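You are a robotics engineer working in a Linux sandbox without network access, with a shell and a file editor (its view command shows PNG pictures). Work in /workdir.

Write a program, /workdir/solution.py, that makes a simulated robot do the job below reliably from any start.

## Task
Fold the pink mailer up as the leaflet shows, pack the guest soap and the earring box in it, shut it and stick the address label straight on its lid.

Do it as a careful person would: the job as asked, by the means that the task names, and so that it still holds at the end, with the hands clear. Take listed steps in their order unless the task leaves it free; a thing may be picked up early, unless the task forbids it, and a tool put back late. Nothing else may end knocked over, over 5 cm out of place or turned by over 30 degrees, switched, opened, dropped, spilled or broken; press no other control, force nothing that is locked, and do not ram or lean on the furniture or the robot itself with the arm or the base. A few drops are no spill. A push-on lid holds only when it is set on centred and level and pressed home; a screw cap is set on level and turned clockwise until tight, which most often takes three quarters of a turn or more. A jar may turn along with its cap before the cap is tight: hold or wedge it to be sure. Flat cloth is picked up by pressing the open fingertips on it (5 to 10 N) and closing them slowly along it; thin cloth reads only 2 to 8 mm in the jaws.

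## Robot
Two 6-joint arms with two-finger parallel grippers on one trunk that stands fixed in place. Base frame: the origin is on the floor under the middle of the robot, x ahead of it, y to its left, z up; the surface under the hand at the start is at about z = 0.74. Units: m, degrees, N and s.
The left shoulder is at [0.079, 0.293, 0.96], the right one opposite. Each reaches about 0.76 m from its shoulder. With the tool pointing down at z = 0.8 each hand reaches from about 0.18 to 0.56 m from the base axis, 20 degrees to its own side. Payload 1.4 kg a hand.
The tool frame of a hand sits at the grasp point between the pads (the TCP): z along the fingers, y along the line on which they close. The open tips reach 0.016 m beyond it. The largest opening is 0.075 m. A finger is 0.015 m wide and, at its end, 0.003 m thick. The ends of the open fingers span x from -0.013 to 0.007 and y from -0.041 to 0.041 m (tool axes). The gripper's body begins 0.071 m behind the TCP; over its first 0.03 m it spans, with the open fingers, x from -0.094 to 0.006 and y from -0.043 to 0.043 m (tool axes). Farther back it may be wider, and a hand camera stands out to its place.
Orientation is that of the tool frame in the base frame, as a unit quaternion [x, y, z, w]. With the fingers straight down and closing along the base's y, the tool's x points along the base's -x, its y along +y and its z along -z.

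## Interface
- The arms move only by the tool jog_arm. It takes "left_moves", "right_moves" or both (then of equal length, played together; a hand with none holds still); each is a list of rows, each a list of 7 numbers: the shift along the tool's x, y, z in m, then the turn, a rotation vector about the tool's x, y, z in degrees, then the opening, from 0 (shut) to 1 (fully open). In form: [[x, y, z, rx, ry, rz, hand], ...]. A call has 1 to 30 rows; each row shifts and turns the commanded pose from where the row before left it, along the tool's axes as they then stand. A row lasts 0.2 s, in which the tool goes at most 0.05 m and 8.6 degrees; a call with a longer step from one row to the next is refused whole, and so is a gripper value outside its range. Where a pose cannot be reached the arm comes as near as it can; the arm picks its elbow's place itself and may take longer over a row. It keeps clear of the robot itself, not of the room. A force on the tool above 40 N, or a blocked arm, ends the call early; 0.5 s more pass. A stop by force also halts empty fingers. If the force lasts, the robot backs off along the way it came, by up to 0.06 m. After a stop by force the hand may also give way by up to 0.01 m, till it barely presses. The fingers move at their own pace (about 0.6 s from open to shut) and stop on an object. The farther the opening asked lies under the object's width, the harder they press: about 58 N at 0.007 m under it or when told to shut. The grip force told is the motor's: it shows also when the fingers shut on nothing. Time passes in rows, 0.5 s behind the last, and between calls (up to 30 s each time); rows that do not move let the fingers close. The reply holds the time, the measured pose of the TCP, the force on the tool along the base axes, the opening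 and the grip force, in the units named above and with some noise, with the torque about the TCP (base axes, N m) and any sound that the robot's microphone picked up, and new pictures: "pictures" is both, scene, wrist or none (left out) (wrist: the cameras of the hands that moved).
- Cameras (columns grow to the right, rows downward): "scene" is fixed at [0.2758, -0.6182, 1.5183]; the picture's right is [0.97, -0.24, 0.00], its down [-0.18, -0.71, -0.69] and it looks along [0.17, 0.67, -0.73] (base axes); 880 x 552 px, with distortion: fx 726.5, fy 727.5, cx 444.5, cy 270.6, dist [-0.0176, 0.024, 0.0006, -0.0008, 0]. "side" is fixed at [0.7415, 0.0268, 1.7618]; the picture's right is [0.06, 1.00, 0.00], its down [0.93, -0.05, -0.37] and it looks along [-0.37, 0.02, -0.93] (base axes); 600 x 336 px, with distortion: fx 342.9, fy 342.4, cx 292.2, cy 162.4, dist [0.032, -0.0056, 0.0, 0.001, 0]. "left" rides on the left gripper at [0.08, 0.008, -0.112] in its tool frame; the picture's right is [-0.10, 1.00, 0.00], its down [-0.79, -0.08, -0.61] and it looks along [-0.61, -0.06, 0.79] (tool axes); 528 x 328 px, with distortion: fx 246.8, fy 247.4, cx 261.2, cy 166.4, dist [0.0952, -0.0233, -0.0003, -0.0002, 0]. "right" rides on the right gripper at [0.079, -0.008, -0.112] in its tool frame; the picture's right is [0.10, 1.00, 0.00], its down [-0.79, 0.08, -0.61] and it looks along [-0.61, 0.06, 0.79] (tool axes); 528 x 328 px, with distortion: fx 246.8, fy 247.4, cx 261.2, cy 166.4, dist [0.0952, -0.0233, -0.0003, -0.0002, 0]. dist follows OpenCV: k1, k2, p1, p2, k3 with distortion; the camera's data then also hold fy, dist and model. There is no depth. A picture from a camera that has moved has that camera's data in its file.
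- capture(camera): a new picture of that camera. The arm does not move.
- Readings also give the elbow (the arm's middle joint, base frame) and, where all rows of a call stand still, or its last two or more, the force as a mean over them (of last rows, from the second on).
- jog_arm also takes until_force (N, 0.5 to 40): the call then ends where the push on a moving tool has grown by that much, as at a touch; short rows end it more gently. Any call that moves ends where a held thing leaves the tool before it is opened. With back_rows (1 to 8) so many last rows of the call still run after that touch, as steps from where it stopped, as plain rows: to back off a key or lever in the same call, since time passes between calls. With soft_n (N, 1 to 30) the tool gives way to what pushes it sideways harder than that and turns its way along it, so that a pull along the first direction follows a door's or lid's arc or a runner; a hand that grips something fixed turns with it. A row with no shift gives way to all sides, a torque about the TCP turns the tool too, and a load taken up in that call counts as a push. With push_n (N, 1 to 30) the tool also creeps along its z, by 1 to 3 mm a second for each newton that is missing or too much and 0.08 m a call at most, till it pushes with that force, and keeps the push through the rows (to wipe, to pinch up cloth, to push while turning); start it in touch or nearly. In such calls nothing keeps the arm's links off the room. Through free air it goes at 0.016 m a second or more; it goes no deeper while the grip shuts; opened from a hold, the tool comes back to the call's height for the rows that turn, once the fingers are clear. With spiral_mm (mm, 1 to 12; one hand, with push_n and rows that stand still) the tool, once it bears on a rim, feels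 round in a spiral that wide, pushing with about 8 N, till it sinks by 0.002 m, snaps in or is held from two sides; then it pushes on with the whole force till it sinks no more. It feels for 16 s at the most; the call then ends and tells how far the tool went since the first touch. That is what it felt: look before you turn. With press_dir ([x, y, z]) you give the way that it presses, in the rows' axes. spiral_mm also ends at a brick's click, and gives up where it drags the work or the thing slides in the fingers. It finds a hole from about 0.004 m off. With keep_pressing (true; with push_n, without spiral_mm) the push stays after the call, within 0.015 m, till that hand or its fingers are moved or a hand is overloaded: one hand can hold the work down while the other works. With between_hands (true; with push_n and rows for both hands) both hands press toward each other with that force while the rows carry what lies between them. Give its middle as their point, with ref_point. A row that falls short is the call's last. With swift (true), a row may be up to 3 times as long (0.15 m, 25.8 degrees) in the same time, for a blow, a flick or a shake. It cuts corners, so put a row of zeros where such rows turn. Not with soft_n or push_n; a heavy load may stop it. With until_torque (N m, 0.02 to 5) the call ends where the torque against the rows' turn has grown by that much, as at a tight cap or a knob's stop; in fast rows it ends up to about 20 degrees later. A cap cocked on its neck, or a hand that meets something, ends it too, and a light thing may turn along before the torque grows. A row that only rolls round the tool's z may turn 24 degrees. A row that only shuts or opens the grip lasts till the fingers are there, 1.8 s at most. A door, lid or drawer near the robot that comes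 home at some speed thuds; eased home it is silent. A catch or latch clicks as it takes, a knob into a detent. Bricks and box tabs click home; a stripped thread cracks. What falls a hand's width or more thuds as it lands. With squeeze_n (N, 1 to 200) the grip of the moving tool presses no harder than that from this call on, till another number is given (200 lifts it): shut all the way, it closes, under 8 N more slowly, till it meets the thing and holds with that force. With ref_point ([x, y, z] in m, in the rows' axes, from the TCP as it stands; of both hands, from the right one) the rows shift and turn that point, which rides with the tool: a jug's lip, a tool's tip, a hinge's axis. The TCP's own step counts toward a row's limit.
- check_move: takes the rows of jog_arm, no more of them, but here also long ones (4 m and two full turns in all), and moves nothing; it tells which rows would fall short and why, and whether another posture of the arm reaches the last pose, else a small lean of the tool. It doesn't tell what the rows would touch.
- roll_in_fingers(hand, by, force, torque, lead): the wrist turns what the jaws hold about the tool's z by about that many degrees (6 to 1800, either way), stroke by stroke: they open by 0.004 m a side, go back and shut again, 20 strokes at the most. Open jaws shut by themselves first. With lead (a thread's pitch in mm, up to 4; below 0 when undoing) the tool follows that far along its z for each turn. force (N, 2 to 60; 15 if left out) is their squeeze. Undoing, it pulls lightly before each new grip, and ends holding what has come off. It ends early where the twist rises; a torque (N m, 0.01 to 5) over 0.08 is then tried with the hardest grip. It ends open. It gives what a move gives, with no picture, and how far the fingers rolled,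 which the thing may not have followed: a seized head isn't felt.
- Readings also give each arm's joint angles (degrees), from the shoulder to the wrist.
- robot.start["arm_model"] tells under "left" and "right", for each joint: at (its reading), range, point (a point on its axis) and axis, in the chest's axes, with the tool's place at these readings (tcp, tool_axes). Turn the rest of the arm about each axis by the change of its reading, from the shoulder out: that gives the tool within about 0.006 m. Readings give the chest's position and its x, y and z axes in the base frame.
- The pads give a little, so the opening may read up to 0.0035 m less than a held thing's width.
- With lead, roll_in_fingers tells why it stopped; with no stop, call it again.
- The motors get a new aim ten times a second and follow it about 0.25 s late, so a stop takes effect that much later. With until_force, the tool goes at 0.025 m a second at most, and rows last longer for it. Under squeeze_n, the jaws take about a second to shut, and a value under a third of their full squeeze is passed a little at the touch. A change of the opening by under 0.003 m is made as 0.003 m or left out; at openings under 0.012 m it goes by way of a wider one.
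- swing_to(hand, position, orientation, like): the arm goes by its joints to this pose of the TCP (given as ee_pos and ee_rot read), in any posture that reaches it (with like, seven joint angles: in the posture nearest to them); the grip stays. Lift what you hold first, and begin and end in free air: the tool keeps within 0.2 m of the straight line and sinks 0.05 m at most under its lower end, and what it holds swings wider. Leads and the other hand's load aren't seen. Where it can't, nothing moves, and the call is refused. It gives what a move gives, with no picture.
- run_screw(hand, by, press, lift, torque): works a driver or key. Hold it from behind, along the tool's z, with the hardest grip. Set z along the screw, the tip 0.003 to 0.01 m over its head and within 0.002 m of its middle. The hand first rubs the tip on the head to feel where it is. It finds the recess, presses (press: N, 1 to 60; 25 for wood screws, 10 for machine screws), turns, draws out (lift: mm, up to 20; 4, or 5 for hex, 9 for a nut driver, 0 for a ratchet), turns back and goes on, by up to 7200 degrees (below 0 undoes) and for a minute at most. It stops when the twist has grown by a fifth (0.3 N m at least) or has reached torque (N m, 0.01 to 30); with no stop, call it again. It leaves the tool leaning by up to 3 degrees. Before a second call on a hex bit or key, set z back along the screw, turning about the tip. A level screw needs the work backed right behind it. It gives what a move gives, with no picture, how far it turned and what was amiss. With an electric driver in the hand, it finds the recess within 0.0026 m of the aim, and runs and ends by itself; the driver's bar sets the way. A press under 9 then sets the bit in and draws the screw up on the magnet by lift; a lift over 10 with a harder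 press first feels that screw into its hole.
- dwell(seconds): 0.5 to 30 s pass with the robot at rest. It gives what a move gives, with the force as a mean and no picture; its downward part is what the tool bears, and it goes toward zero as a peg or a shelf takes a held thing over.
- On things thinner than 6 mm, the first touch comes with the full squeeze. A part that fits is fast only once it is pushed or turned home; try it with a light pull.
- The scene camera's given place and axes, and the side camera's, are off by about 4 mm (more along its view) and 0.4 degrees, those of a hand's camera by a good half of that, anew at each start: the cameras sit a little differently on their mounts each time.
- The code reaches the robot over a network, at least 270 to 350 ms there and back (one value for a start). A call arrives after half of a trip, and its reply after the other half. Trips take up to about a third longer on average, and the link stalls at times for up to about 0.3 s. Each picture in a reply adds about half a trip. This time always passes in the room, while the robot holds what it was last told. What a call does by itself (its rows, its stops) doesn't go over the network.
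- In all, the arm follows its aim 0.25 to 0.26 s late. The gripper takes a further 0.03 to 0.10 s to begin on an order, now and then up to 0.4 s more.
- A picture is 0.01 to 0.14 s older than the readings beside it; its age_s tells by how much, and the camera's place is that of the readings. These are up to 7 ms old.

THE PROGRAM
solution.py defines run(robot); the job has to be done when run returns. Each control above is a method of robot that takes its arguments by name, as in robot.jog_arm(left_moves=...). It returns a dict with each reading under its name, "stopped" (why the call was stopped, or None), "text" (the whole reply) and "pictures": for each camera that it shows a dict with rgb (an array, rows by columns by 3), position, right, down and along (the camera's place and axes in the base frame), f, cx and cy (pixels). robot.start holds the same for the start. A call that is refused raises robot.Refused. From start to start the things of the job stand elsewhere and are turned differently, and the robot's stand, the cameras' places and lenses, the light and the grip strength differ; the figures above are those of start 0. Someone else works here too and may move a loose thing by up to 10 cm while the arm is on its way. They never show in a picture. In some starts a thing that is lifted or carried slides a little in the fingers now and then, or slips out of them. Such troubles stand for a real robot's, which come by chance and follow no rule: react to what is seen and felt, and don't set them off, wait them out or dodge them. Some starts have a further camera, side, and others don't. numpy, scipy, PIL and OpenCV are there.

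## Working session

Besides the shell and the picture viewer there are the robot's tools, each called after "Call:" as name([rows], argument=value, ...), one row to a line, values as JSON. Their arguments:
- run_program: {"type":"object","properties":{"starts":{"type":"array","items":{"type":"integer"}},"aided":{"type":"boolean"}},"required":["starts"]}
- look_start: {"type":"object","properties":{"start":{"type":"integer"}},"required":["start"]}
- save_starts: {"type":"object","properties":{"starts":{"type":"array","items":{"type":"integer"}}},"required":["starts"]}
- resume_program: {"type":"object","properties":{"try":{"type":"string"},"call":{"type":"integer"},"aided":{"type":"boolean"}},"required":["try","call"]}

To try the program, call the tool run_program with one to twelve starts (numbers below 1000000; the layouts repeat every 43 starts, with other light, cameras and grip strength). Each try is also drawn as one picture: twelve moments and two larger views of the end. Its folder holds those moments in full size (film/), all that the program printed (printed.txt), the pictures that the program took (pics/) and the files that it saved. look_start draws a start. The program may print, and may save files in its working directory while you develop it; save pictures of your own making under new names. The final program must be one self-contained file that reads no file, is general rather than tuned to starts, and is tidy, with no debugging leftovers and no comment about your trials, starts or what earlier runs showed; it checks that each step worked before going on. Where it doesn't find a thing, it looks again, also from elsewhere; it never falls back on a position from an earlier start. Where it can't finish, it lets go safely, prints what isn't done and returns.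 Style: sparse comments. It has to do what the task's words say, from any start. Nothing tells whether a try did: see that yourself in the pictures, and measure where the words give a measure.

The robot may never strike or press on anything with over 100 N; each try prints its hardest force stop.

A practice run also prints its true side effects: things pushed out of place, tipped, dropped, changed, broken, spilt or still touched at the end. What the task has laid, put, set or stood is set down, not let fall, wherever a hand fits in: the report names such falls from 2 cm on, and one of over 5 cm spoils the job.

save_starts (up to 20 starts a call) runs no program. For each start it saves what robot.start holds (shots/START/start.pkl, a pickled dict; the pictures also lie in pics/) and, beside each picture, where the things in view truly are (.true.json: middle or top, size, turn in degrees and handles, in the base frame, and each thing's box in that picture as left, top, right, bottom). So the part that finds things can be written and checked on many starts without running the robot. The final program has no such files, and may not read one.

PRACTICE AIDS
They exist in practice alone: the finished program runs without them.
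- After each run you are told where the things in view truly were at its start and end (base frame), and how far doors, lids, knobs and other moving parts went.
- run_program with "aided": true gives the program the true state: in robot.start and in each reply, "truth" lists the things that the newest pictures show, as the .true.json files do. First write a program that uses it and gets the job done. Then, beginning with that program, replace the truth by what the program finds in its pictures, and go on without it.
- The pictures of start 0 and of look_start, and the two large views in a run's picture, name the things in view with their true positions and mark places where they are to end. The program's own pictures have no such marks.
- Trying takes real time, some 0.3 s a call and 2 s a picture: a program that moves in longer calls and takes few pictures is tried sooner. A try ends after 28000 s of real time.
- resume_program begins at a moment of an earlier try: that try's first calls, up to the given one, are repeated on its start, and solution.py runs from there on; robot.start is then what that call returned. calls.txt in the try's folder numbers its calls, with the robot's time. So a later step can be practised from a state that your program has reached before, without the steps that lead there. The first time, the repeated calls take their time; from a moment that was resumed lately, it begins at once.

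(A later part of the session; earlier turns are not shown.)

```bash
cd /workdir; sed -n 1,440p dev/job.py
```

```text
from core import *

FEEDER, LID = 75.0, 64.0
PACK_LEAN = 32
# Width between the jaws, length and height; and places in the mailer.
SIZES = {"guest soap": (45, 70, 18), "earring box": (50, 50, 18), "label": (90, 66, 0)}
PACKING = {"guest soap": (-33, 8, 0), "earring box": (31, 8, 0)}
LID_FLAPS = ("tuck", "left wing", "right wing")


def dotted(*corners):
    return panel_rim(list(corners), 15, 0)[:, 0]


# Places on the flat blank for the fingertips that slide it.
PADS = [vec(s * x, y, CARD) for s in (-1, 1) for x, y in ((190, 0), (113, -78), (108, 165), (50, -82), (45, 238), (113, 78))]
LABEL_PLACE = pose(20 * X)
BOX_RIM = dotted(*rectangle(95, 53))

# For each part of the work: where the blank or a low part of a hand comes, the least x that leaves
# the hands room before the robot's base, and the mailer's turn.
CREASING = np.r_[OUTLINE[::3, 0], dotted((135, -120), (280, -110), (297, -20), (285, 40), (205, 115), (135, 128))], 345, 0
ROLLING = dotted((135, -160), (262, -160), (262, -15), (245, 25), (222, 54), (135, 54)), 390, 0
CLOSING = dotted((93, -52), (240, 30), (235, 70), (200, 88), (93, 88)), 395, -5


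class Stroke:
    """Rows for one hand, laid out in the mailer's frame as the path of one fingertip."""

    def __init__(self, rig, hand, R, side=(0, 0, 0), gap=0.0, frame=None):
        self.rig, self.hand, self.frame = rig, hand, frame
        self.finger = np.sign(np.round(R[:, 1] @ side, 3))
        self.p, self.R, self.gap, self.force = None, R, gap, np.zeros(3)
        self.path, self.gaps, self.forces = [], [], []
        self.floor, self.moment = rig.floor[hand], np.zeros(3)

    @property
    def M(self):
        return self.rig.M if self.frame is None else self.frame

    def tip(self, R, gap):
        return vec(np.clip(-1 - 30 * R[2, 0], -5, 4.5), self.finger * gap / 2, 16)

    def pose(self, p, R, gap):
        return placed(self.M, p + self.floor * Z, R, self.tip(R, gap))

    def add(self, rows):
        self.path += rows
        self.gaps += [self.gap] * len(rows)
        self.forces += [self.force] * len(rows)
        return self

    def arrive(self, p, height=90, step=25.0):
        gap, self.gap, self.p = self.gap, self.rig.gap[self.hand], np.asarray(p, float)
        self.add(self.rig.rise(self.hand, TABLE + height, step))
        self.gap = gap
        start = self.path[-1] if self.path else None
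        return self.add(self.rig.cross(self.hand, self.pose(p, self.R, gap), TABLE + height, step, start))

    def to(self, p=None, R=None, gap=None, force=(0, 0, 0), step=12.0, rows=1, moment=(0, 0, 0)):
        p = self.p if p is None else np.asarray(p, float)
        R, gap = self.R if R is None else R, self.gap if gap is None else gap
        p0, R0, gap0, force0, moment0, turn = self.p, self.R, self.gap, self.force, self.moment, rotvec(R @ self.R.T)
        sizes = np.linalg.norm(p - p0) / step, np.linalg.norm(turn) / 7, abs(gap - gap0) / 20, rows
        arm = self.rig.arms[self.hand]
        bend = arm.joints_for(self.pose(p, R, gap)) - arm.joints_for(self.pose(p0, R0, gap0))
        count = int(np.ceil(max(*sizes, abs(bend[:4]).max() / max(4, step / 3)) - 1e-6))
        for s in np.arange(1, count + 1) / count:
            self.p, self.R = p0 + s * (p - p0), rot(s * turn) @ R0
            self.gap, self.force = gap0 + s * (gap - gap0), force0 + s * (force - force0)
            self.moment, axes = moment0 + s * (moment - moment0), self.M[:3, :3]
            T = self.rig.command(self.hand, self.pose(self.p, self.R, self.gap),
                                 axes @ self.force, self.tip(self.R, self.gap), axes @ self.moment)
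            self.add(self.rig.line(self.hand, [T], 45, 8.4, self.path[-1] if self.path else None))
        return self

    def reached(self):
        return at(inv(self.M) @ self.rig.tool(self.hand), self.tip(self.R, self.gap)) - self.floor * Z

    def touched(self, height):
        """Takes heights from here on from the surface that the fingertip presses on."""
        error = self.reached()[2] - height
        self.floor, self.p = self.floor + error, self.p - error * Z
        sunk = 0.19 * (-self.force[2] - 10)
        self.rig.floor[self.hand] = np.clip((self.rig.floor[self.hand] + self.floor + sunk) / 2, -6, 6)

    def stay(self):
        """Goes on from where the fingertip now is."""
        self.p = self.reached() * (1, 1, 0) + self.p * Z

    def rebase(self, turned=False):
        self.R = self.M[:3, :3].T @ self.rig.tool(self.hand)[:3, :3] if turned else self.R
        self.p = self.reached()
        return self

    def by(self, d, **how):
        return self.to(self.p + d, **how)

    def wait(self, rows):
        return self.to(force=self.force, rows=rows, moment=self.moment)


class Crease:
    """A crease of the flat blank, and the upright plane in which its flap is folded."""

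    def __init__(self, origin, inward, length):
        self.origin, self.inward, self.length = vec(*origin, 0), inward, length

    def point(self, u, z):
        return self.origin + u * self.inward + z * Z

    def along(self, angle):
        return Z * sin(angle) - self.inward * cos(angle)

    def arc(self, angle, radius):
        return self.origin + Z * CARD / 2 + radius * self.along(angle)

    def tilted(self, R, tilt):
        return rot(np.cross(self.inward, Z) * tilt) @ R


def upright(body, lean):
    return facing(leaning((body, lean)), body)


def label_tab(R):
    """Where on the label's free edge a hand with these axes pinches it: at the corner toward its own bulk."""
    return vec(-32 * np.sign(R[0, 2] + 0.8 * R[0, 0]), -22, 0) + 3 * unit(R[:, 2] * (1, 1, 0))


def label_way(R, height):
    """The fingertips at the label's edge, drawn back from it, and lifted clear."""
    p, back = label_tab(R) + (height - 10 * R[2, 2]) * Z, -unit(R[:, 2] * (1, 1, 0))
    return p, p + 32 * back, p + 45 * back + 40 * Z, p + 45 * Z


def side_creases(*hands):
    return [f"{hand} {name}" for hand in hands for name in ("wall", "top", "inner")]


def turned_like(P, like, name):
    """Of a block's poses that look the same, the one nearest to like."""
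    turn = wrap(yaw_of(P) - yaw_of(like), 90 if SIZES[name][0] == SIZES[name][1] else 180)
    return flat_pose(*P[:2, 3], yaw_of(like) + turn)


def on_lid(lid, x, y=196):
    return at(panel_poses({"back": 90, "lid": lid})["lid"], (x, y, 0))


class Job(Rig):
    def __init__(self, robot):
        super().__init__(robot)
        self.angles = dict.fromkeys(NAMES, 0.0)
        self.loose, self.locked, self.things = set(), set(), {}
        self.M = self.work = self.feeder = self.leaflet = self.edge = None

    def find_blank(self):
        view = self.view("scene")
        grid = table_grid((430, 0), 400, 8, CARD)
        _, M = match_blank(view, grid, range(0, 360, 6))
        T, _, _ = view.fit(inv(view.T) @ M, OUTLINE, (12, 7, 4, 3), [30] * 3 + [2] * 3)
        M = view.T @ T
        ray = M[:3, 3] - view.T[:3, 3]
        self.M = flat_pose(*(M[:3, 3] + ray * (TABLE - M[2, 3]) / ray[2] / 2)[:2], yaw_of(M))
        self.balance("scene", self.M)

    def sight(self, calibration, hand, rough):
        """Adds a hand's picture of the flat blank and of its own fingers to the calibration."""
        view = self.view(hand)
        given = view.T
        calibration.add_fingers(hand, view, self.reading(hand))
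        view.T, M = self.camera(hand, view), self.M
        if rough:
            grid = table_grid(M[:2, 3], 330, 5, CARD)
            _, M = match_blank(view, grid, yaw_of(M) + np.arange(-12, 13, 3))
        reaches = (22, 14, 8, 5, 3, 3) if rough else (12, 7, 4, 3)
        T, info, good = view.fit(inv(view.T) @ M, OUTLINE, reaches, [25] * 3 + [5] * 3)
        if good.sum() > 40:
            calibration.add(hand, self.joints(hand), given, T, info)
        return good.sum() > 40

    def calibrate(self):
        """Returns whether both hands saw the blank well, and in one place."""
        calibration, seen = Calibration(self.arms), dict.fromkeys(HANDS, 0)
        calibration.new_place(self.M, (7, 7, 0.6))
        centre = flat_pose(np.clip(self.M[0, 3], 380, 500), np.clip(self.M[1, 3], -70, 70), -90)
        for k, (p, lean, body) in enumerate((
                ((170, -40, 170), [], (-0.8, 0.6)),
                ((175, 40, 110), [(-X, 15)], (-1, -0.4)),
                ((120, -110, 110), [(-X, 30)], (0, 1)),
                ((175, -20, 100), [(Y, 30)], (-1, 0.1)))):
            paths = {}
            for h, s in SIDE.items():
                flip = vec(s, 1, 1)
                R = facing(leaning(*lean) * flip, vec(*body, 0) * flip)
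                paths[h] = self.cross(h, self.eased(h, placed(centre, p * flip, R)), TABLE + 100)
            self.play(paths, dict.fromkeys(HANDS, OPEN), rest=1, pictures="wrist")
            for h in HANDS:
                seen[h] += self.sight(calibration, h, rough=not seen[h])
            self.M = calibration.solve()
            for h in HANDS:
                if seen[h] and h not in self.tints:
                    self.balance(h, self.M)
        return min(seen.values()) > 2 and np.mean(calibration.misfit) < 40

    def track(self, sights, unsure, starts=()):
        tracker = Tracker(sights, self.M, self.angles, self.loose)
        if starts:
            tracker.search(starts)
        return tracker.follow(unsure), tracker

    def locate(self, *unsure, free=False):
        """Brings the mailer's place and angles up to date. The creases named may stand at any angle."""
        self.loose |= set(unsure)
        sights = lambda: [Sight(self.look(hand), (1, 0.3) if free else (2, 0.8)) for hand in HANDS]
        fits = [self.track(sights(), unsure)]
        best = lambda: max(fits, key=lambda fit: fit[0])
        if best()[0] < 0.58:
            self.reply["pictures"] = {}
            fits += [self.track(sights(), unsure, starts) for starts in ((), [self.M])]
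        if best()[0] < 0.58 and free:
            starts = [self.M @ pose(R=rot(Z * turn)) for turn in (0, 45, -45, 110, -110, 180)]
            fits += [self.track(sights(), NAMES), self.track(sights() + [Sight(self.look("scene"), (5, 0.5))], unsure, starts)]
        self.share, tracker = best()
        if self.share > (0.35 if free else 0.48):
            self.M, self.angles = tracker.M, dict(zip(NAMES, tracker.angles))
            self.loose |= {name for name, leeway in zip(NAMES, tracker.leeway) if leeway > 2}
        elif free:
            raise Trouble("the mailer is not to be seen")

    def watch(self, *strokes, unsure=(), **options):
        self.run(*strokes, pictures="wrist", **options)
        self.locate(*unsure)

    def rock(self, up):
        """Expects the base to rock up on the back crease, as when the back wall is pinned, or to lie flat."""
        bend = self.angles["base"] + self.angles["back"]
        self.angles.update(base=bend * up, back=bend * (not up))

    def run(self, *strokes, **options):
        paths = {s.hand: s.path for s in strokes}
        gaps = {s.hand: [self.gap[s.hand]] + s.gaps for s in strokes}
        for s in strokes:
            s.path, s.gaps, s.forces = [], [], []
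        return self.play(paths, gaps, **options)

    def pin(self, hand, p, force=9, height=100, lean=25, tilt=8, heading=0, above=14, down=True):
        """Shut fingers, leaning away from the other hand, that press on the card."""
        inward = -SIDE[hand] * X
        R = facing(leaning((inward, lean), (Y, tilt)), inward * cos(heading) + Y * sin(heading))
        p = vec(*p, CARD)[:3]
        high = pose(Z * above) @ placed(self.M, p, R)
        R = self.M[:3, :3].T @ self.eased(hand, high)[:3, :3]
        stroke = Stroke(self, hand, R).arrive(p + (above - CARD) * Z, height)
        return stroke.to(p, step=6).to(force=-Z * force, rows=2) if down else stroke

    def aside(self, hand):
        """Takes a hand, with shut fingers, to where it is out of the way and sees the whole mailer."""
        s, square = SIDE[hand], flat_pose(*self.M[:2, 3], -90)
        if self.angles["back"] > 60:
            p, R = (s * 185, -72, 195), upright(-s * X, 30)
        else:
            p, R = (s * 205, -40, 165), upright(vec(-s * cos(25), sin(25), 0), 22)
        R = square[:3, :3].T @ self.eased(hand, placed(square, p, R))[:3, :3]
        stroke = Stroke(self, hand, R, gap=self.gap[hand], frame=square).arrive(p, 120)
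        stroke.gap = 0
        return stroke.wait(1 + int(self.gap[hand] / 40))

    def retreat(self):
        holding = {hand: self.width(hand) + 22 for hand in HANDS if self.gap[hand] < self.width(hand) - 1.5}
        if holding:
            self.play({}, holding, rest=2, squeeze_n=200)
        for tries_left in (2, 1, 0):
            try:
                self.run(*(self.aside(hand) for hand in HANDS), pictures="wrist", squeeze_n=200)
                break
            except Blocked:
                if not tries_left:
                    raise
        for hand in HANDS:
            drift = offset(inv(self.aim[hand]) @ self.reading(hand))
            if np.linalg.norm(drift[:3]) > 9 or np.linalg.norm(drift[3:]) > 3:
                self.aim[hand] = self.reading(hand)
                self.adrift.add(hand)
        self.settle()

    def clear(self, *unsure):
        self.retreat()
        self.locate(*unsure, *self.loose & {"base", "back"}, free=True)

    def stance(self, hand, crease, body, lean, *keys):
        """Tool axes for work on a crease: leaning along it no more than it takes to reach the keys (u, z, tilt)."""
        for lean in range(lean, 40, 3):
            R = upright(body, lean)
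            if self.reaches(hand, *(placed(self.M, crease.point(u, z), crease.tilted(R, tilt)) for u, z, tilt in keys)):
                return R
        raise Unreachable("a flap is out of reach")

    def catch(self, hand, crease, R, pin, push=6):
        """Sets one fingertip on the table and lets it slide up against a flat flap's cut edge."""
        length = crease.length
        stroke = Stroke(self, hand, crease.tilted(R, 4), -crease.inward, OPEN)
        stroke.arrive(crease.point(-length - 6, 10), 70).to(crease.point(-length - 6, -2), force=-7 * Z, step=5)
        self.run(stroke.wait(1))
        stroke.touched(0)
        stroke.to(crease.point(-length, 0), force=push * crease.inward - 7 * Z, rows=2)
        stroke.to(force=push * crease.inward - Z, rows=5)
        self.brace(pin, stroke)
        return stroke

    def brace(self, pin, stroke, share=0.6):
        """Lets the pinning hand lean against the stroke's push, row by row."""
        for force in stroke.forces[len(pin.path):]:
            pin.to(force=pin.force * Z - share * force * (1, 1, 0), rows=1, step=200)

    def chase(self, stroke, pin, most, within=6):
        """Pushes harder while the fingertip, measured from the pinning one, lags behind its goal."""
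        for _ in range(3):
            lag = (stroke.p - stroke.reached() - pin.p + pin.reached()) * (1, 1, 0)
            force = stroke.force + 0.25 * lag
            if np.linalg.norm(lag) < within or np.linalg.norm(stroke.force[:2]) > most - 0.5:
                return
            force[:2] *= min(1, most / np.linalg.norm(force[:2]))
            self.brace(pin, stroke.to(force=force, rows=2).wait(1), 0.8)
            self.run(stroke, pin)

    def carry(self, stroke, pin, crease, R, keys):
        """Takes a flap through the keys: angle, radius less its length, tilt, opening, thrust along it, push across it."""
        for angle, short, tilt, gap, thrust, push in keys:
            force = push * crease.along(angle + 90) - thrust * crease.along(angle)
            stroke.to(crease.arc(angle, crease.length - short) - Z, crease.tilted(R, tilt), gap, force, step=18)
        self.brace(pin, stroke)

    def let_up(self, stroke, pin, crease, start=155):
        for angle in range(start, 60, -20):
            stroke.to(crease.arc(angle, crease.length - 8), step=20)
        stroke.to(crease.arc(70, crease.length + 25), step=20)
        self.brace(pin, stroke)
        self.run(stroke, pin)

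    def fold_back_ear(self, hand, thrust=10):
        s = SIDE[hand]
        crease = Crease((s * 90, 76), -s * X, 49)
        R = self.stance(hand, crease, Y, 3, (30, 50, 0), (60, 5, 20))
        pin = self.pin(OTHER[hand], (-s * 46, 82), 20, lean=30)
        self.watch(pin, self.aside(hand))
        pin.stay()
        pin.touched(CARD)
        if self.angles[hand + " back ear"] < 12:
            stroke = self.catch(hand, crease, R, pin)
            self.carry(stroke, pin, crease, R, [(angle, 0, 4, OPEN, share * thrust, 1)
                                                for angle, share in ((8, 0.8), (20, 1), (35, 1), (50, 0.8))])
            self.carry(stroke, pin, crease, R, ((68, 0, 6, 55, 5, 2), (88, 4, 12, 35, 3, 2)))
        else:
            stroke = Stroke(self, hand, crease.tilted(R, 20), -crease.inward, 35).arrive(crease.point(-58, 4), 70)
            self.carry(stroke, pin, crease, R, [(angle, short, 20, 35, 0, 1) for angle, short in ((4, 4), (20, 7), (45, 10), (68, 10), (88, 10))])
        self.run(stroke, pin)
        self.carry(stroke, pin, crease, R, [(angle, 10, 20, 25, 0, push) for angle, push in ((108, 2), (130, 3), (150, 3), (171, 7))])
        self.run(stroke, pin)
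        self.angles[hand + " back ear"] = 90
        self.let_up(stroke, pin, crease)

    def crease_back(self, hand):
        """Bends the back wall up once, so that the base rocks off the table when that wall is pressed down."""
        stroke, lean = self.take_back_ear(hand, 0, (34, 31), 0)
        self.haul(self.work, stroke)
        turn = 62 - lean
        self.turn_back(stroke, turn)
        self.run(stroke)
        self.turn_back(stroke, -0.55 * turn, 3)
        self.angles.update(base=18, back=0)
        self.run(stroke.to(gap=36).wait(1).by(vec(0, -15, 55), step=25))

    def scoop(self, hand, crease, R, u, z, tilt=29):
        """Slides one open finger down past a raised edge at (u, z) and in under it."""
        slope = sin(tilt) / cos(tilt)
        stroke = Stroke(self, hand, crease.tilted(R, tilt), -crease.inward, OPEN)
        stroke.arrive(crease.point(u - 12 - 10 * slope, z + 10), 125)
        stroke.to(crease.point(u - 9 + (z - 8) * slope, 8), step=15)
        return stroke.to(crease.point(u + 3 + (z - 8) * slope, 8))

    def fold_front(self, hand):
        """Gets a finger under the front wall while the base is rocked up, then folds the wall right over."""
        s = SIDE[hand]
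        crease, R = Crease((s * 40, -51.5), Y, 60.5), upright(-s * X, 26)
        on_base = lambda: self.pin(OTHER[hand], (-s * 30, 21), 22, 50, lean=33, tilt=-4, heading=35, above=26)
        raised = self.angles["front"] > 25
        pin = on_base() if raised else self.pin(OTHER[hand], (-s * 25, 84), 12, lean=32, tilt=-4, heading=30, above=28)
        self.rock(not raised)
        self.watch(pin, self.aside(hand))
        pin.stay()
        _, y, z = at(self.in_panel("front"), (0, -112, 0))
        stroke = self.scoop(hand, crease, R, y + 51.5, min(z, 60))
        self.run(stroke)
        if not raised:
            pin = on_base()
            self.rock(False)
            self.angles["front"] = 12
            self.watch(pin, unsure=["front"])
            pin.stay()
        self.carry(stroke, pin, crease, R, (
            (34, 16, 28, OPEN, 0, 4), (56, 14, 28, 65, 0, 5), (76, 14, 24, 50, 0, 6),
            (94, 13, 21, 38, 0, 6), (112, 13, 21, 30, 0, 6)))
        self.run(stroke, pin)
        self.chase(stroke, pin, 10)
        self.angles["front"] = 95
        self.locate("front")
        if self.angles["front"] < 70:
            raise Trouble("the front wall did not come up")
        pin.stay()
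        self.carry(stroke, pin, crease, R, [(angle, 10, 21, 25, 0, push) for angle, push in ((134, 7), (148, 10), (158, 18))])
        self.run(stroke.wait(1), pin.to(force=-19 * Z, rows=2))
        self.run(stroke.to(crease.arc(164, 52), force=-21 * Z, rows=3).wait(2))
        self.reply = self.robot.dwell(seconds=7)
        self.angles.update({"front": 87, "left front ear": -44, "right front ear": -44})
        self.let_up(stroke, pin, crease, 135)

    def crease_side(self, hand):
        """Gets a finger under the end of a side flap while the base is rocked up, and bends the flap up."""
        s = SIDE[hand]
        self.rock(True)
        self.watch(self.pin(OTHER[hand], (-s * 30, 84), 14, 110, lean=18, tilt=-3, heading=10, above=30), self.aside(hand))
        base, flap = self.in_panel("base"), Crease((s * 93.3, -30), -s * X, 128)
        _, y, z = at(base, flap.origin)
        crease = Crease((s * 93.3, y), -s * X, 128)
        R = self.stance(hand, crease, Y, 3, (-130, 8, 29))
        stroke = self.scoop(hand, crease, R, -128, z + 128 * sin(self.angles[hand + " wall"]))
        for angle, radius in ((2, 112), (14, 110), (28, 110), (42, 110), (55, 110), (67, 110), (78, 110)):
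            stroke.to(at(base, flap.arc(angle, radius)), force=1.5 * flap.along(angle + 90), step=22)
        self.run(stroke)
        self.angles[hand + " wall"] = 34
        self.run(stroke.to(at(base, flap.arc(56, 116)), step=25).to(at(base, flap.arc(46, 160)), step=22))

    def fold_front_ear(self, hand):
        s = SIDE[hand]
        if self.angles[OTHER[hand] + " front ear"] > 45:
            pin = self.pin(OTHER[hand], (-s * 48, 20), 17, lean=27, above=22)
        else:
            # The fingers' taper keeps the wall from leaning in, where its ear would catch on the side flap.
```

```bash
cd /workdir; sed -n 440,850p dev/job.py
```

```text
            # The fingers' taper keeps the wall from leaning in, where its ear would catch on the side flap.
            pin = self.pin(OTHER[hand], (-s * 55, -12), 0, lean=32, tilt=0, above=22, down=False)
            pin.to((-s * 55, -34, 12), step=8).to((-s * 55, -34, CARD)).to(force=-17 * Z, rows=2)
        self.rock(False)
        self.watch(pin, self.aside(hand))
        lean = max(0.0, 58 * cos(self.angles["front"]))
        key = lambda x, y, z, tilt, gap: ((s * x, y, z), rot(X * tilt) @ upright(-s * X, 28), gap)
        way = [key(120, -97 - lean, 17, 12, 0), key(128, -78, 16, 14, 0), key(134, -56, 16, 18, 0), key(130, -36, 17, 18, 0),
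               key(118, -22, 22, 14, 42 + lean), key(97, -16, 26, 6, 42 + lean / 2), key(75, -22, 28, 0, 35),
               key(62, -34, 28, 0, 22)]
        stroke = Stroke(self, hand, way[0][1], Y).arrive(way[0][0])
        for k in way[1:]:
            stroke.to(*k)
        self.run(stroke.to(*key(58, -48, 28, 0, 4)).wait(1))
        self.angles[hand + " front ear"] = 92
        for p, R, gap in way[:3:-1]:
            stroke.to(p, R, gap + 3, step=18)
        self.run(stroke.by(Z * 65, step=30))

    def take_back_ear(self, hand, angle, spot, lean):
        """Pinches a back ear at a spot (along the wall, off the wall) while the back wall stands at that angle."""
        p = at(panel_poses({"back": angle})["back"], (SIDE[hand] * 88.5, 51.5 + spot[0], spot[1]))
        while lean < 20 and not self.reaches(hand, *(placed(M, p + 40 * Z, upright(Y, lean)) for M in (self.M, self.work))):
            lean += 2
        stroke = Stroke(self, hand, upright(Y, lean), gap=36).arrive(p, 115)
        self.run(stroke.to(gap=0).wait(1), squeeze_n=200)
        return stroke, lean

    def astray(self, goal, shift, turn):
        d = inv(self.M) @ goal
        return np.linalg.norm(d[:2, 3]) > shift or abs(yaw_of(d)) > turn

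    def haul(self, goal, *strokes):
        """Slides the mailer to the goal by what the strokes' fingers hold."""
        for _ in range(2):
            if self.astray(goal, 10, 3):
                T = inv(self.M) @ goal
                for stroke in strokes:
                    stroke.to(at(T, stroke.p), T[:3, :3] @ stroke.R, force=-2 * Z, step=14).wait(1)
                self.M = goal
                self.watch(*strokes)
                for stroke in strokes:
                    stroke.rebase(True)

    def square(self):
        hand = "right" if self.angles["right back ear"] > 70 else "left"
        stroke, _ = self.take_back_ear(hand, self.angles["back"], (34, 31), 0)
        self.haul(self.work, stroke)
        self.run(stroke.to(gap=36).wait(1).by(vec(0, -10, 55), step=25))

    def turn_back(self, stroke, by, steps=10, force=3):
        T = about(vec(0, 51.5, CARD / 2), X * by / steps)
        for _ in range(steps):
            stroke.to(at(T, stroke.p), T[:3, :3] @ stroke.R, force=-force * Z)

    def trim_back(self, stroke):
        """Leaves the lid leaning back a little, so that its wings stay clear of the side flaps."""
        for _ in range(4):
            lack = 87 - self.angles["back"] - max(self.angles["lid"], 0) / 2
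            if abs(lack) < 1.7:
                return
            self.turn_back(stroke, np.clip(1.2 * lack, -8, 15), 2, 14)
            self.angles["back"] += np.clip(lack, -6, 12)
            self.watch(stroke.wait(1))

    def raise_back(self, hand):
        """Turns the back wall up by its ears, hand over hand; this hand ends holding it down."""
        angle = self.angles["back"] * (self.angles["back"] > 28)
        first, lean = self.take_back_ear(OTHER[hand], angle, (34, 31), 0)
        if not angle:
            self.haul(self.work, first)
        turn = max(0, 56 - lean - angle)
        self.turn_back(first, turn)
        self.angles.update(base=0, back=angle + turn)
        self.watch(first, unsure=["back"])
        second, _ = self.take_back_ear(hand, self.angles["back"], (38, 27), 4)
        self.haul(self.place_for(*ROLLING), first.rebase(True), second)
        self.run(first.to(gap=36).wait(1).by(vec(0, -12, 50), step=25))
        self.turn_back(second, 91 - self.angles["back"])
        self.angles["back"] = 86
        self.watch(second.to(force=-14 * Z, rows=2), self.aside(OTHER[hand]), unsure=["back", "lid"])
        if self.angles["back"] < 84:
            self.turn_back(second, min(20, 93 - self.angles["back"]))
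            self.angles["back"] = 86
        self.watch(second.to(force=-16 * Z, rows=2).wait(1))
        return second

    def trim_front(self, hand):
        """Nudges the front wall upright, so that its ears leave room for the side walls' tops."""
        s = SIDE[hand]
        for force in (1.5, 3, 5):
            stroke = Stroke(self, hand, rot(X * 24) @ upright(-s * X, 25)).arrive((s * 40, -78, 46), 80)
            self.run(stroke.to((s * 40, -53, 46), force=force * Y, step=7).wait(2))
            self.watch(stroke.to((s * 40, -80, 52), step=10).by(vec(s * 40, 0, 50), step=25))
            if self.angles["front"] > 86:
                return

    def roll_side(self, hand):
        """Scoops a side flap up and turns its inner wall over the ears, down into the box."""
        s = SIDE[hand]
        crease, R = Crease((s * 93.3, 18), -s * X, 61), upright(Y, 48)
        low, self.clicks = np.clip(self.angles[hand + " wall"] - 9, 4, 40), 0
        stroke = Stroke(self, hand, crease.tilted(R, 42), crease.inward).arrive(crease.arc(low, 146), 125)
        self.run(stroke.to(crease.arc(low, 112)))
        for angle, radius, gap in ((25, 110, 0), (40, 110, 0), (54, 108, 10), (68, 103, 30), (82, 98, 50), (94, 95, 62)):
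            if angle > low:
                stroke.to(crease.arc(angle, radius), gap=gap, step=16)
        self.run(stroke.to(crease.point(24, 92), gap=70).to(crease.point(40, 78), crease.tilted(R, 40), 70))
        for u, z, tilt, gap in ((50, 57, 24, 63), (49, 36, 10, 56), (40, 25, 2, 46), (29, 22, 0, 35)):
            stroke.to(crease.point(u, z), crease.tilted(R, tilt), gap)
        self.run(stroke, squeeze_n=200)
        self.angles.update(zip(side_creases(hand), (89, 84, 94)))
        self.watch(stroke.to(crease.point(21, 21) - 4 * Y, upright(Y, 44), 25, rows=2).wait(1), unsure=[hand + " wall"])
        if self.angles[hand + " wall"] < 72 and not self.clicks:
            raise Trouble("a side wall did not come up")
        stroke.p, stroke.finger = stroke.p + s * X * stroke.gap / 2, 0
        return stroke

    def side_bend(self, hand):
        return sum(self.angles[name] for name in side_creases(hand))

    def astride_side(self, hand):
        """Sets the fingers astride a side, rolling it first unless it already hangs in the box."""
        if self.angles[hand + " wall"] < 60 or self.side_bend(hand) < 215:
            return self.roll_side(hand)
        s, self.clicks = SIDE[hand], 0
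        stroke = Stroke(self, hand, upright(Y, 44), gap=62).arrive((s * 90, 0, 85), 125)
        self.run(stroke.to((s * 90, 14, 45)).to((s * 88, 14, 21), gap=25).wait(1))
        return stroke

    def shut_on_side(self, stroke, squeeze, force=4):
        stroke.gap = 0
        stroke.to(stroke.p * (0, 1, 1) + SIDE[stroke.hand] * 90 * X).wait(2)
        self.run(stroke.to(force=-force * Z, rows=2).wait(2), squeeze_n=squeeze)
        return self.clicks

    def stroke_side(self, stroke, squeeze, roll):
        """Strokes down with a light pinch, which draws the inner wall along till its tab clicks home."""
        s = SIDE[stroke.hand]
        self.run(stroke.to(rows=2).wait(2), squeeze_n=squeeze)
        R = rot(-s * roll * Y) @ stroke.R
        for force in (1.1 * squeeze, 1.1 * squeeze + 5):
            stroke.by(-5 * Z, R=R, force=-force * Z, moment=-s * Y * 0.04 * squeeze * (roll > 0), rows=4)
            self.run(stroke.wait(1))
        stroke.rebase(True).R = rot(s * roll * Y) @ stroke.R
        self.run(stroke.to(force=-10 * Z, rows=2).wait(2), squeeze_n=200)
        return self.clicks

    def open_on_side(self, stroke, height):
        stroke.to(rows=1).to(gap=21).wait(2).to((SIDE[stroke.hand] * 87, 14, height), upright(Y, 44), step=8)
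        self.run(stroke.wait(1))

    def lock_side(self, stroke):
        """Pinches the two walls of a side together, in several ways, till the tab clicks into its slot."""
        locked = self.shut_on_side(stroke, 200, 10) or stroke.hand in self.locked or self.stroke_side(stroke, 10, 0)
        for squeeze, roll in ((14, 7), (10, 0)):
            if not locked:
                self.open_on_side(stroke, 32)
                self.shut_on_side(stroke, squeeze)
                locked = self.stroke_side(stroke, squeeze, roll)
        if locked:
            self.locked.add(stroke.hand)

    def let_go(self, stroke, gap=30):
        stroke.to(rows=1).to(gap=gap).wait(1)
        self.run(stroke.by(vec(0, -16, 75), step=25))

    def first_side(self):
        hold = self.raise_back("right")
        self.trim_front("left")
        self.trim_back(hold.rebase(True))
        stroke = self.roll_side("left")
        self.turn_back(hold, np.clip(91 - self.angles["back"], 1, 8), 2, 16)
        self.run(hold.wait(1))
        self.lock_side(stroke)
        self.let_go(hold)
        return stroke

    def build_walls(self):
        hand = max(HANDS, key=self.side_bend)
        if self.side_bend(hand) < 215 or self.angles["back"] < 78:
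            first = self.first_side()
        else:
            first = self.astride_side(hand)
            self.lock_side(first)
        self.locate()
        second = self.astride_side(OTHER[first.hand])
        self.lock_side(second)
        if first.hand not in self.locked:
            self.clicks = 0
            self.open_on_side(first, 21)
            self.lock_side(first)
        self.locate()
        if len(self.locked) == 2:
            self.haul(self.place_for(*CLOSING), first.rebase(True), second.rebase(True))
        self.let_go(first, 24)
        self.let_go(second, 24)

    def walled(self):
        return all(self.angles[hand + " wall"] > 82 and (hand in self.locked or self.side_bend(hand) > 264) for hand in HANDS)

    def in_panel(self, name):
        return panel_poses(self.angles)[name]

    def lid_axes(self, hand, lean):
        """Tool axes that close across the standing lid, with the fingers leaning in from the hand's side."""
        s = SIDE[hand]
        return self.in_panel("lid")[:3, :3] @ facing(vec(-s * sin(lean), -cos(lean), 0), vec(-s, 1, 0))

    def hold_lid(self, hand):
        """Pinches the standing lid from the side. Returns the stroke and its way out."""
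        s, F, wing = SIDE[hand], self.in_panel("lid"), self.angles[hand + " wing"]
        if wing > 40:
            return self.fold_wing(hand, None)
        bulge = 45 * sin(max(wing, 0))
        way = [(at(F, (s * x, y, 1.5 + share * bulge / 2)), self.lid_axes(hand, lean), 44 + share * bulge)
               for x, y, lean, share in ((152, 200, 48, 1), (108, 168, 52, 1), (64, 154, 68, 0))]
        stroke = Stroke(self, hand, way[0][1], gap=way[0][2]).arrive(way[0][0], 140)
        stroke.to(*way[1], step=20).to(*way[2], step=20)
        self.watch(stroke.to(gap=0).wait(1), squeeze_n=200)
        return stroke, [(None, None, 40), *way[1::-1]]

    def sweep_flap(self, hand, holder, hinge, out, lean, push, radius, reach):
        """One finger sweeps a flap of the standing lid round its crease. Returns the stroke and its keys."""
        F = self.in_panel("lid")
        along = lambda angle: F[:3, :3] @ (out * cos(angle) + Z * sin(angle))

        def key(angle, more, gap):
            R = rot(X * np.interp(angle, (-12, 70), (18, 0))) @ self.lid_axes(hand, np.interp(angle, (75, 140), (50, lean)))
            return at(F, (*hinge, CARD / 2)) + (radius + more) * along(angle), R, gap

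        def run(share):
            if holder:
                self.brace(holder, stroke, share)
            self.run(stroke, *[holder] * bool(holder))

        p, R, _ = key(-24, 76 - radius, 0)
        stroke = Stroke(self, hand, R, F[:3, 2]).arrive(p, 110).to(*key(-36, 8, 0), step=18)
        for angle, more, gap, share in ((-12, 0, 0, 0.3), (8, -1, 18, 0.6), (30, 0, 34, 0.9), (51, reach, 50, 1)):
            stroke.to(*key(angle, more, gap), force=share * push * along(90))
        if push > 4:
            stroke.wait(1)
            run(0.8)
            self.chase(stroke, holder, 11)
        ahead = stroke.force
        for angle, more, gap, share in ((72, reach / 2, 56, 0.8), (92, 1, 58, 0.5), (110, 1, 56, 0.2), (self.SWEEP, 1, 48, 0)):
            stroke.to(*key(angle, more, gap), force=share * ahead - push * (1 - share) * along(0))
        run(0.8)
        return stroke, key

    def leave(self, stroke, way):
        for key in way:
            stroke.to(*key, step=18)
        self.run(stroke)
        self.angles[stroke.hand + " wing"] = min(self.angles[stroke.hand + " wing"], 93)

    def fold_tuck(self):
        holder, way_out = self.hold_lid("left")
        stroke, key = self.sweep_flap("right", holder, (30, 212.1), Y, 55, 5.5 if self.angles["tuck"] < 12 else 3.5, 36, 8)
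        self.angles["tuck"] = 62
        self.run(stroke.to(*key(105, 0, 46)).to(*key(70, 6, 52), step=18).to(*key(28, 46, 52), step=18), holder.to(rows=2))
        self.leave(holder, way_out)

    def fold_wing(self, hand, holder):
        """Sweeps a wing over and pinches it flat to the lid. Returns the stroke and its way out."""
        s = SIDE[hand]
        for push in (1.2, 3):
            stroke, key = self.sweep_flap(hand, holder, (s * 82.1, 156), s * X, 70, push, 32, 1)
            stroke.to(*key(150, 0, 24)).gap = 0
            self.run(stroke.to(*key(175, 0, 0), rows=2).wait(2), *[holder.to(rows=2)] if holder else [], squeeze_n=200)
            way_out = [key(*k) for k in ((140, 0, 32), (105, 4, 46), (70, 10, 52), (28, 50, 52))]
            if self.width(hand) > 4.2:
                self.angles[hand + " wing"] = 175
                self.loose.discard(hand + " wing")
                return stroke, way_out
            self.leave(stroke, way_out)
        raise Trouble("a wing did not fold")

    def fold_wings(self):
        hands = [hand for hand in HANDS[::-1] if self.angles[hand + " wing"] < 78]
        holder, way_out = self.hold_lid(OTHER[hands[0]])
        for hand in hands:
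            folder = self.fold_wing(hand, holder)
            self.leave(holder, way_out)
            holder, way_out = folder
            self.locate()
        self.leave(holder, way_out)

    def shut_lid(self, hand):
        """Pinches lid and tuck flap together, steers the flap in behind the front wall and presses the lid home."""
        s, R = SIDE[hand], upright(-SIDE[hand] * X, 30)

        def astride(lid, gap, tuck=114):
            tilt = rot(X * max(0, lid - 32))
            return at(panel_poses({"back": 90, "lid": lid, "tuck": tuck})["tuck"], (s * 50, 252, 0)) + tilt[:, 1] * gap / 2, tilt @ R

        thrust = lambda lid: 3.5 * vec(0, sin(lid), -cos(lid))
        lid = self.lid_angle()
        p, axes = astride(lid, 52)
        stroke = Stroke(self, hand, axes, gap=52).arrive(p + 48 * Z, 200)
        self.run(stroke.to(p, step=10).wait(1))
        for angle in np.arange(lid, max(lid, 30) + 1, 6):
            stroke.to(*astride(angle, 52, np.interp(angle, (0, 14, 30), (122, 124, 118))), force=thrust(angle))
        self.run(stroke.wait(1))
        stroke.gap = 0
        self.run(stroke.wait(4), squeeze_n=9)
        for angle in (36, 42, 48, 53, 58, 62, 66):
            stroke.to(*astride(angle, 40), force=thrust(angle), step=9)
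        self.run(stroke.wait(1))
        self.angles.update(lid=62, tuck=114)
        self.locate("lid")
        lid = np.clip(self.angles["lid"], 52, 72)
        press = self.pin(OTHER[hand], on_lid(lid, -s * 52, 190), 0, 130, lean=33, tilt=0, above=20, down=False)
        for angle in np.linspace(lid, 76, 3):
            press.to(on_lid(angle, -s * 52, 190), force=-4 * Z, step=6)
        self.run(press.wait(1), stroke.to(rows=len(press.path) + 2))
        stroke.rebase(True).gap = self.width(hand)
        self.run(stroke.to(gap=stroke.gap + 14, rows=2).wait(1).by(-45 * stroke.R[:, 2], step=15), squeeze_n=200)
        for angle in (80, 84, 87):
            press.to(on_lid(angle, -s * 52, 190), force=-6 * Z, step=5)
        self.run(press.wait(1))
        self.angles.update(lid=84, tuck=96)
        self.press_lid(press)

    def press_lid(self, *pins):
        """Presses a lid whose flaps are in home along its front edge, with both hands."""
        lid = min(90, self.lid_angle())
        busy = [pin.hand for pin in pins]
        pins += tuple(self.pin(hand, on_lid(lid, 52 * s), 0, 130, lean=33, tilt=0, above=22, down=False)
                      for hand, s in SIDE.items() if hand not in busy)
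        self.run(*pins)
        for pin in pins:
            for angle in np.linspace(lid, 90, 4):
                pin.to(on_lid(angle, 52 * SIDE[pin.hand]), force=-5 * Z, step=8)
        self.run(*(pin.wait(1) for pin in pins))
        for pin in pins:
            pin.rebase().to(force=-17 * Z, rows=4).wait(2)
        self.run(*pins)
        self.reply = self.robot.dwell(seconds=self.DWELL)
        self.angles.update(lid=89, tuck=92)
        self.run(*(pin.to(rows=2).by(15 * Z, step=5).by(40 * Z, step=20) for pin in pins))

    def lid_angle(self):
        return self.angles["lid"] + self.angles["back"] - 90

    def tucked(self):
        return self.lid_angle() > 62 and at(self.in_panel("tuck"), (0, 267, 0))[1] > -58

    def close_lid(self):
        return self.press_lid() if self.tucked() else self.shut_lid("left")

    def grips(self, name, leans, skews=(0,)):
        """Frames on a thing (the jaws close along X) and leans with which the left hand reaches it."""
        width, length, _ = SIZES[name]
        others = [P[:3, 3] for other, P in self.things.items() if other != name]
        for skew, lean in itertools.product(skews, leans):
            frames = [self.things[name] @ pose(R=rot(Z * (turn + skew))) for turn in range(0, 360, 90 if width == length else 180)]
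            crowding = lambda F: sum(max(0, 50 - np.linalg.norm(at(F, (x, 4, 0)) - p)) for p in others for x in (-42, 42))
            for F in sorted(frames, key=lambda F: abs(wrap(yaw_of(F) + 120)) + 8 * crowding(F)):
                if self.reaches("left", *(placed(F, (0, 4, z), upright(Y, lean)) for z in (6, 60)), room=10):
                    yield F, lean

    def take(self, name, leans, skews=(0,)):
        """Picks a thing up a little. Returns the stroke and the hand's lean."""
        stroke = None
        for _ in range(4):
            F, lean = next(self.grips(name, leans, skews), (None, None))
            if F is None:
                raise Unreachable(f"the {name} is out of reach")
            stroke = Stroke(self, "left", upright(Y, lean), gap=OPEN, frame=F).arrive((0, 4, 42), 42 if stroke else 100)
            self.run(stroke.wait(1), pictures="wrist", squeeze_n=200)
            before = self.things[name]
            score, P = find_block([self.look("left")], name, SIZES[name], 0, before[:2, 3], 110)
            self.things[name] = turned_like(P if score > 0.5 else self.seek(name, [], before), before, name)
            if score > 0.5 and np.linalg.norm((inv(before) @ self.things[name])[:2, 3]) < 9:
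                break
        else:
            raise Trouble(f"the {name} does not stay put")
        stroke.frame = self.things[name] @ inv(before) @ F
        self.run(stroke.to((0, 4, 30)).to((0, 4, 6)).wait(1))
        stroke.gap = 0
        self.run(stroke.wait(6), squeeze_n=13)
        self.check_hold(name, self.run(stroke.by(Z * 30).wait(1)))
        return stroke, lean

    def check_hold(self, name, kept):
        if not kept or abs(self.width("left") - SIZES[name][0] - 2) > 8:
            raise Trouble(f"the {name} is not in the fingers")

    def put(self, name, stroke, height):
        self.check_hold(name, self.run(stroke.to((0, 4, height + 16), step=14).to((0, 4, height + 6), force=-2 * Z, step=5).wait(1)))
        self.things[name] = stroke.M
        self.run(stroke.rebase().to(rows=1).to(gap=self.width("left") + 10, rows=1).wait(3))

    def in_the_way(self, P, way):
        shapes = [np.array(panel[3], np.float32) for panel in PANELS.values()]
        points = [tuple(at(inv(M), P[:3, 3])[:2]) for M in way]
        return max(cv2.pointPolygonTest(shape, p, True) for shape in shapes for p in points) > -62

    def park(self, name, way):
        """Sets a thing down where the blank will not touch it and where it can be taken for packing."""
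        others = [P[:3, 3] for other, P in self.things.items() if other != name]
        spots = [flat_pose(x, y, 0) for y in (330, 365, 400, 435, 470) for x in (390, 440, 490, 540)]
        spot = min(spots, key=lambda P: 100 * self.in_the_way(P, way) + sum(max(0, 105 - np.linalg.norm(P[:3, 3] - p)) for p in others))
        stroke, lean = self.take(name, (10, 20, 0, 30, 40, 50), (0, 15, -15, 30, -30))
        for F in (spot @ pose(R=rot(Z * yaw)) for yaw in (-110, -90, -135, -70, -160, -45)):
            if self.reaches("left", *(placed(F, (0, 4, z), upright(Y, a)) for z in (6, 60) for a in (lean, PACK_LEAN)), room=10):
                break
        else:
            F = stroke.M
        stroke = Stroke(self, "left", stroke.R, frame=F).arrive((0, 4, 36), 36)
```

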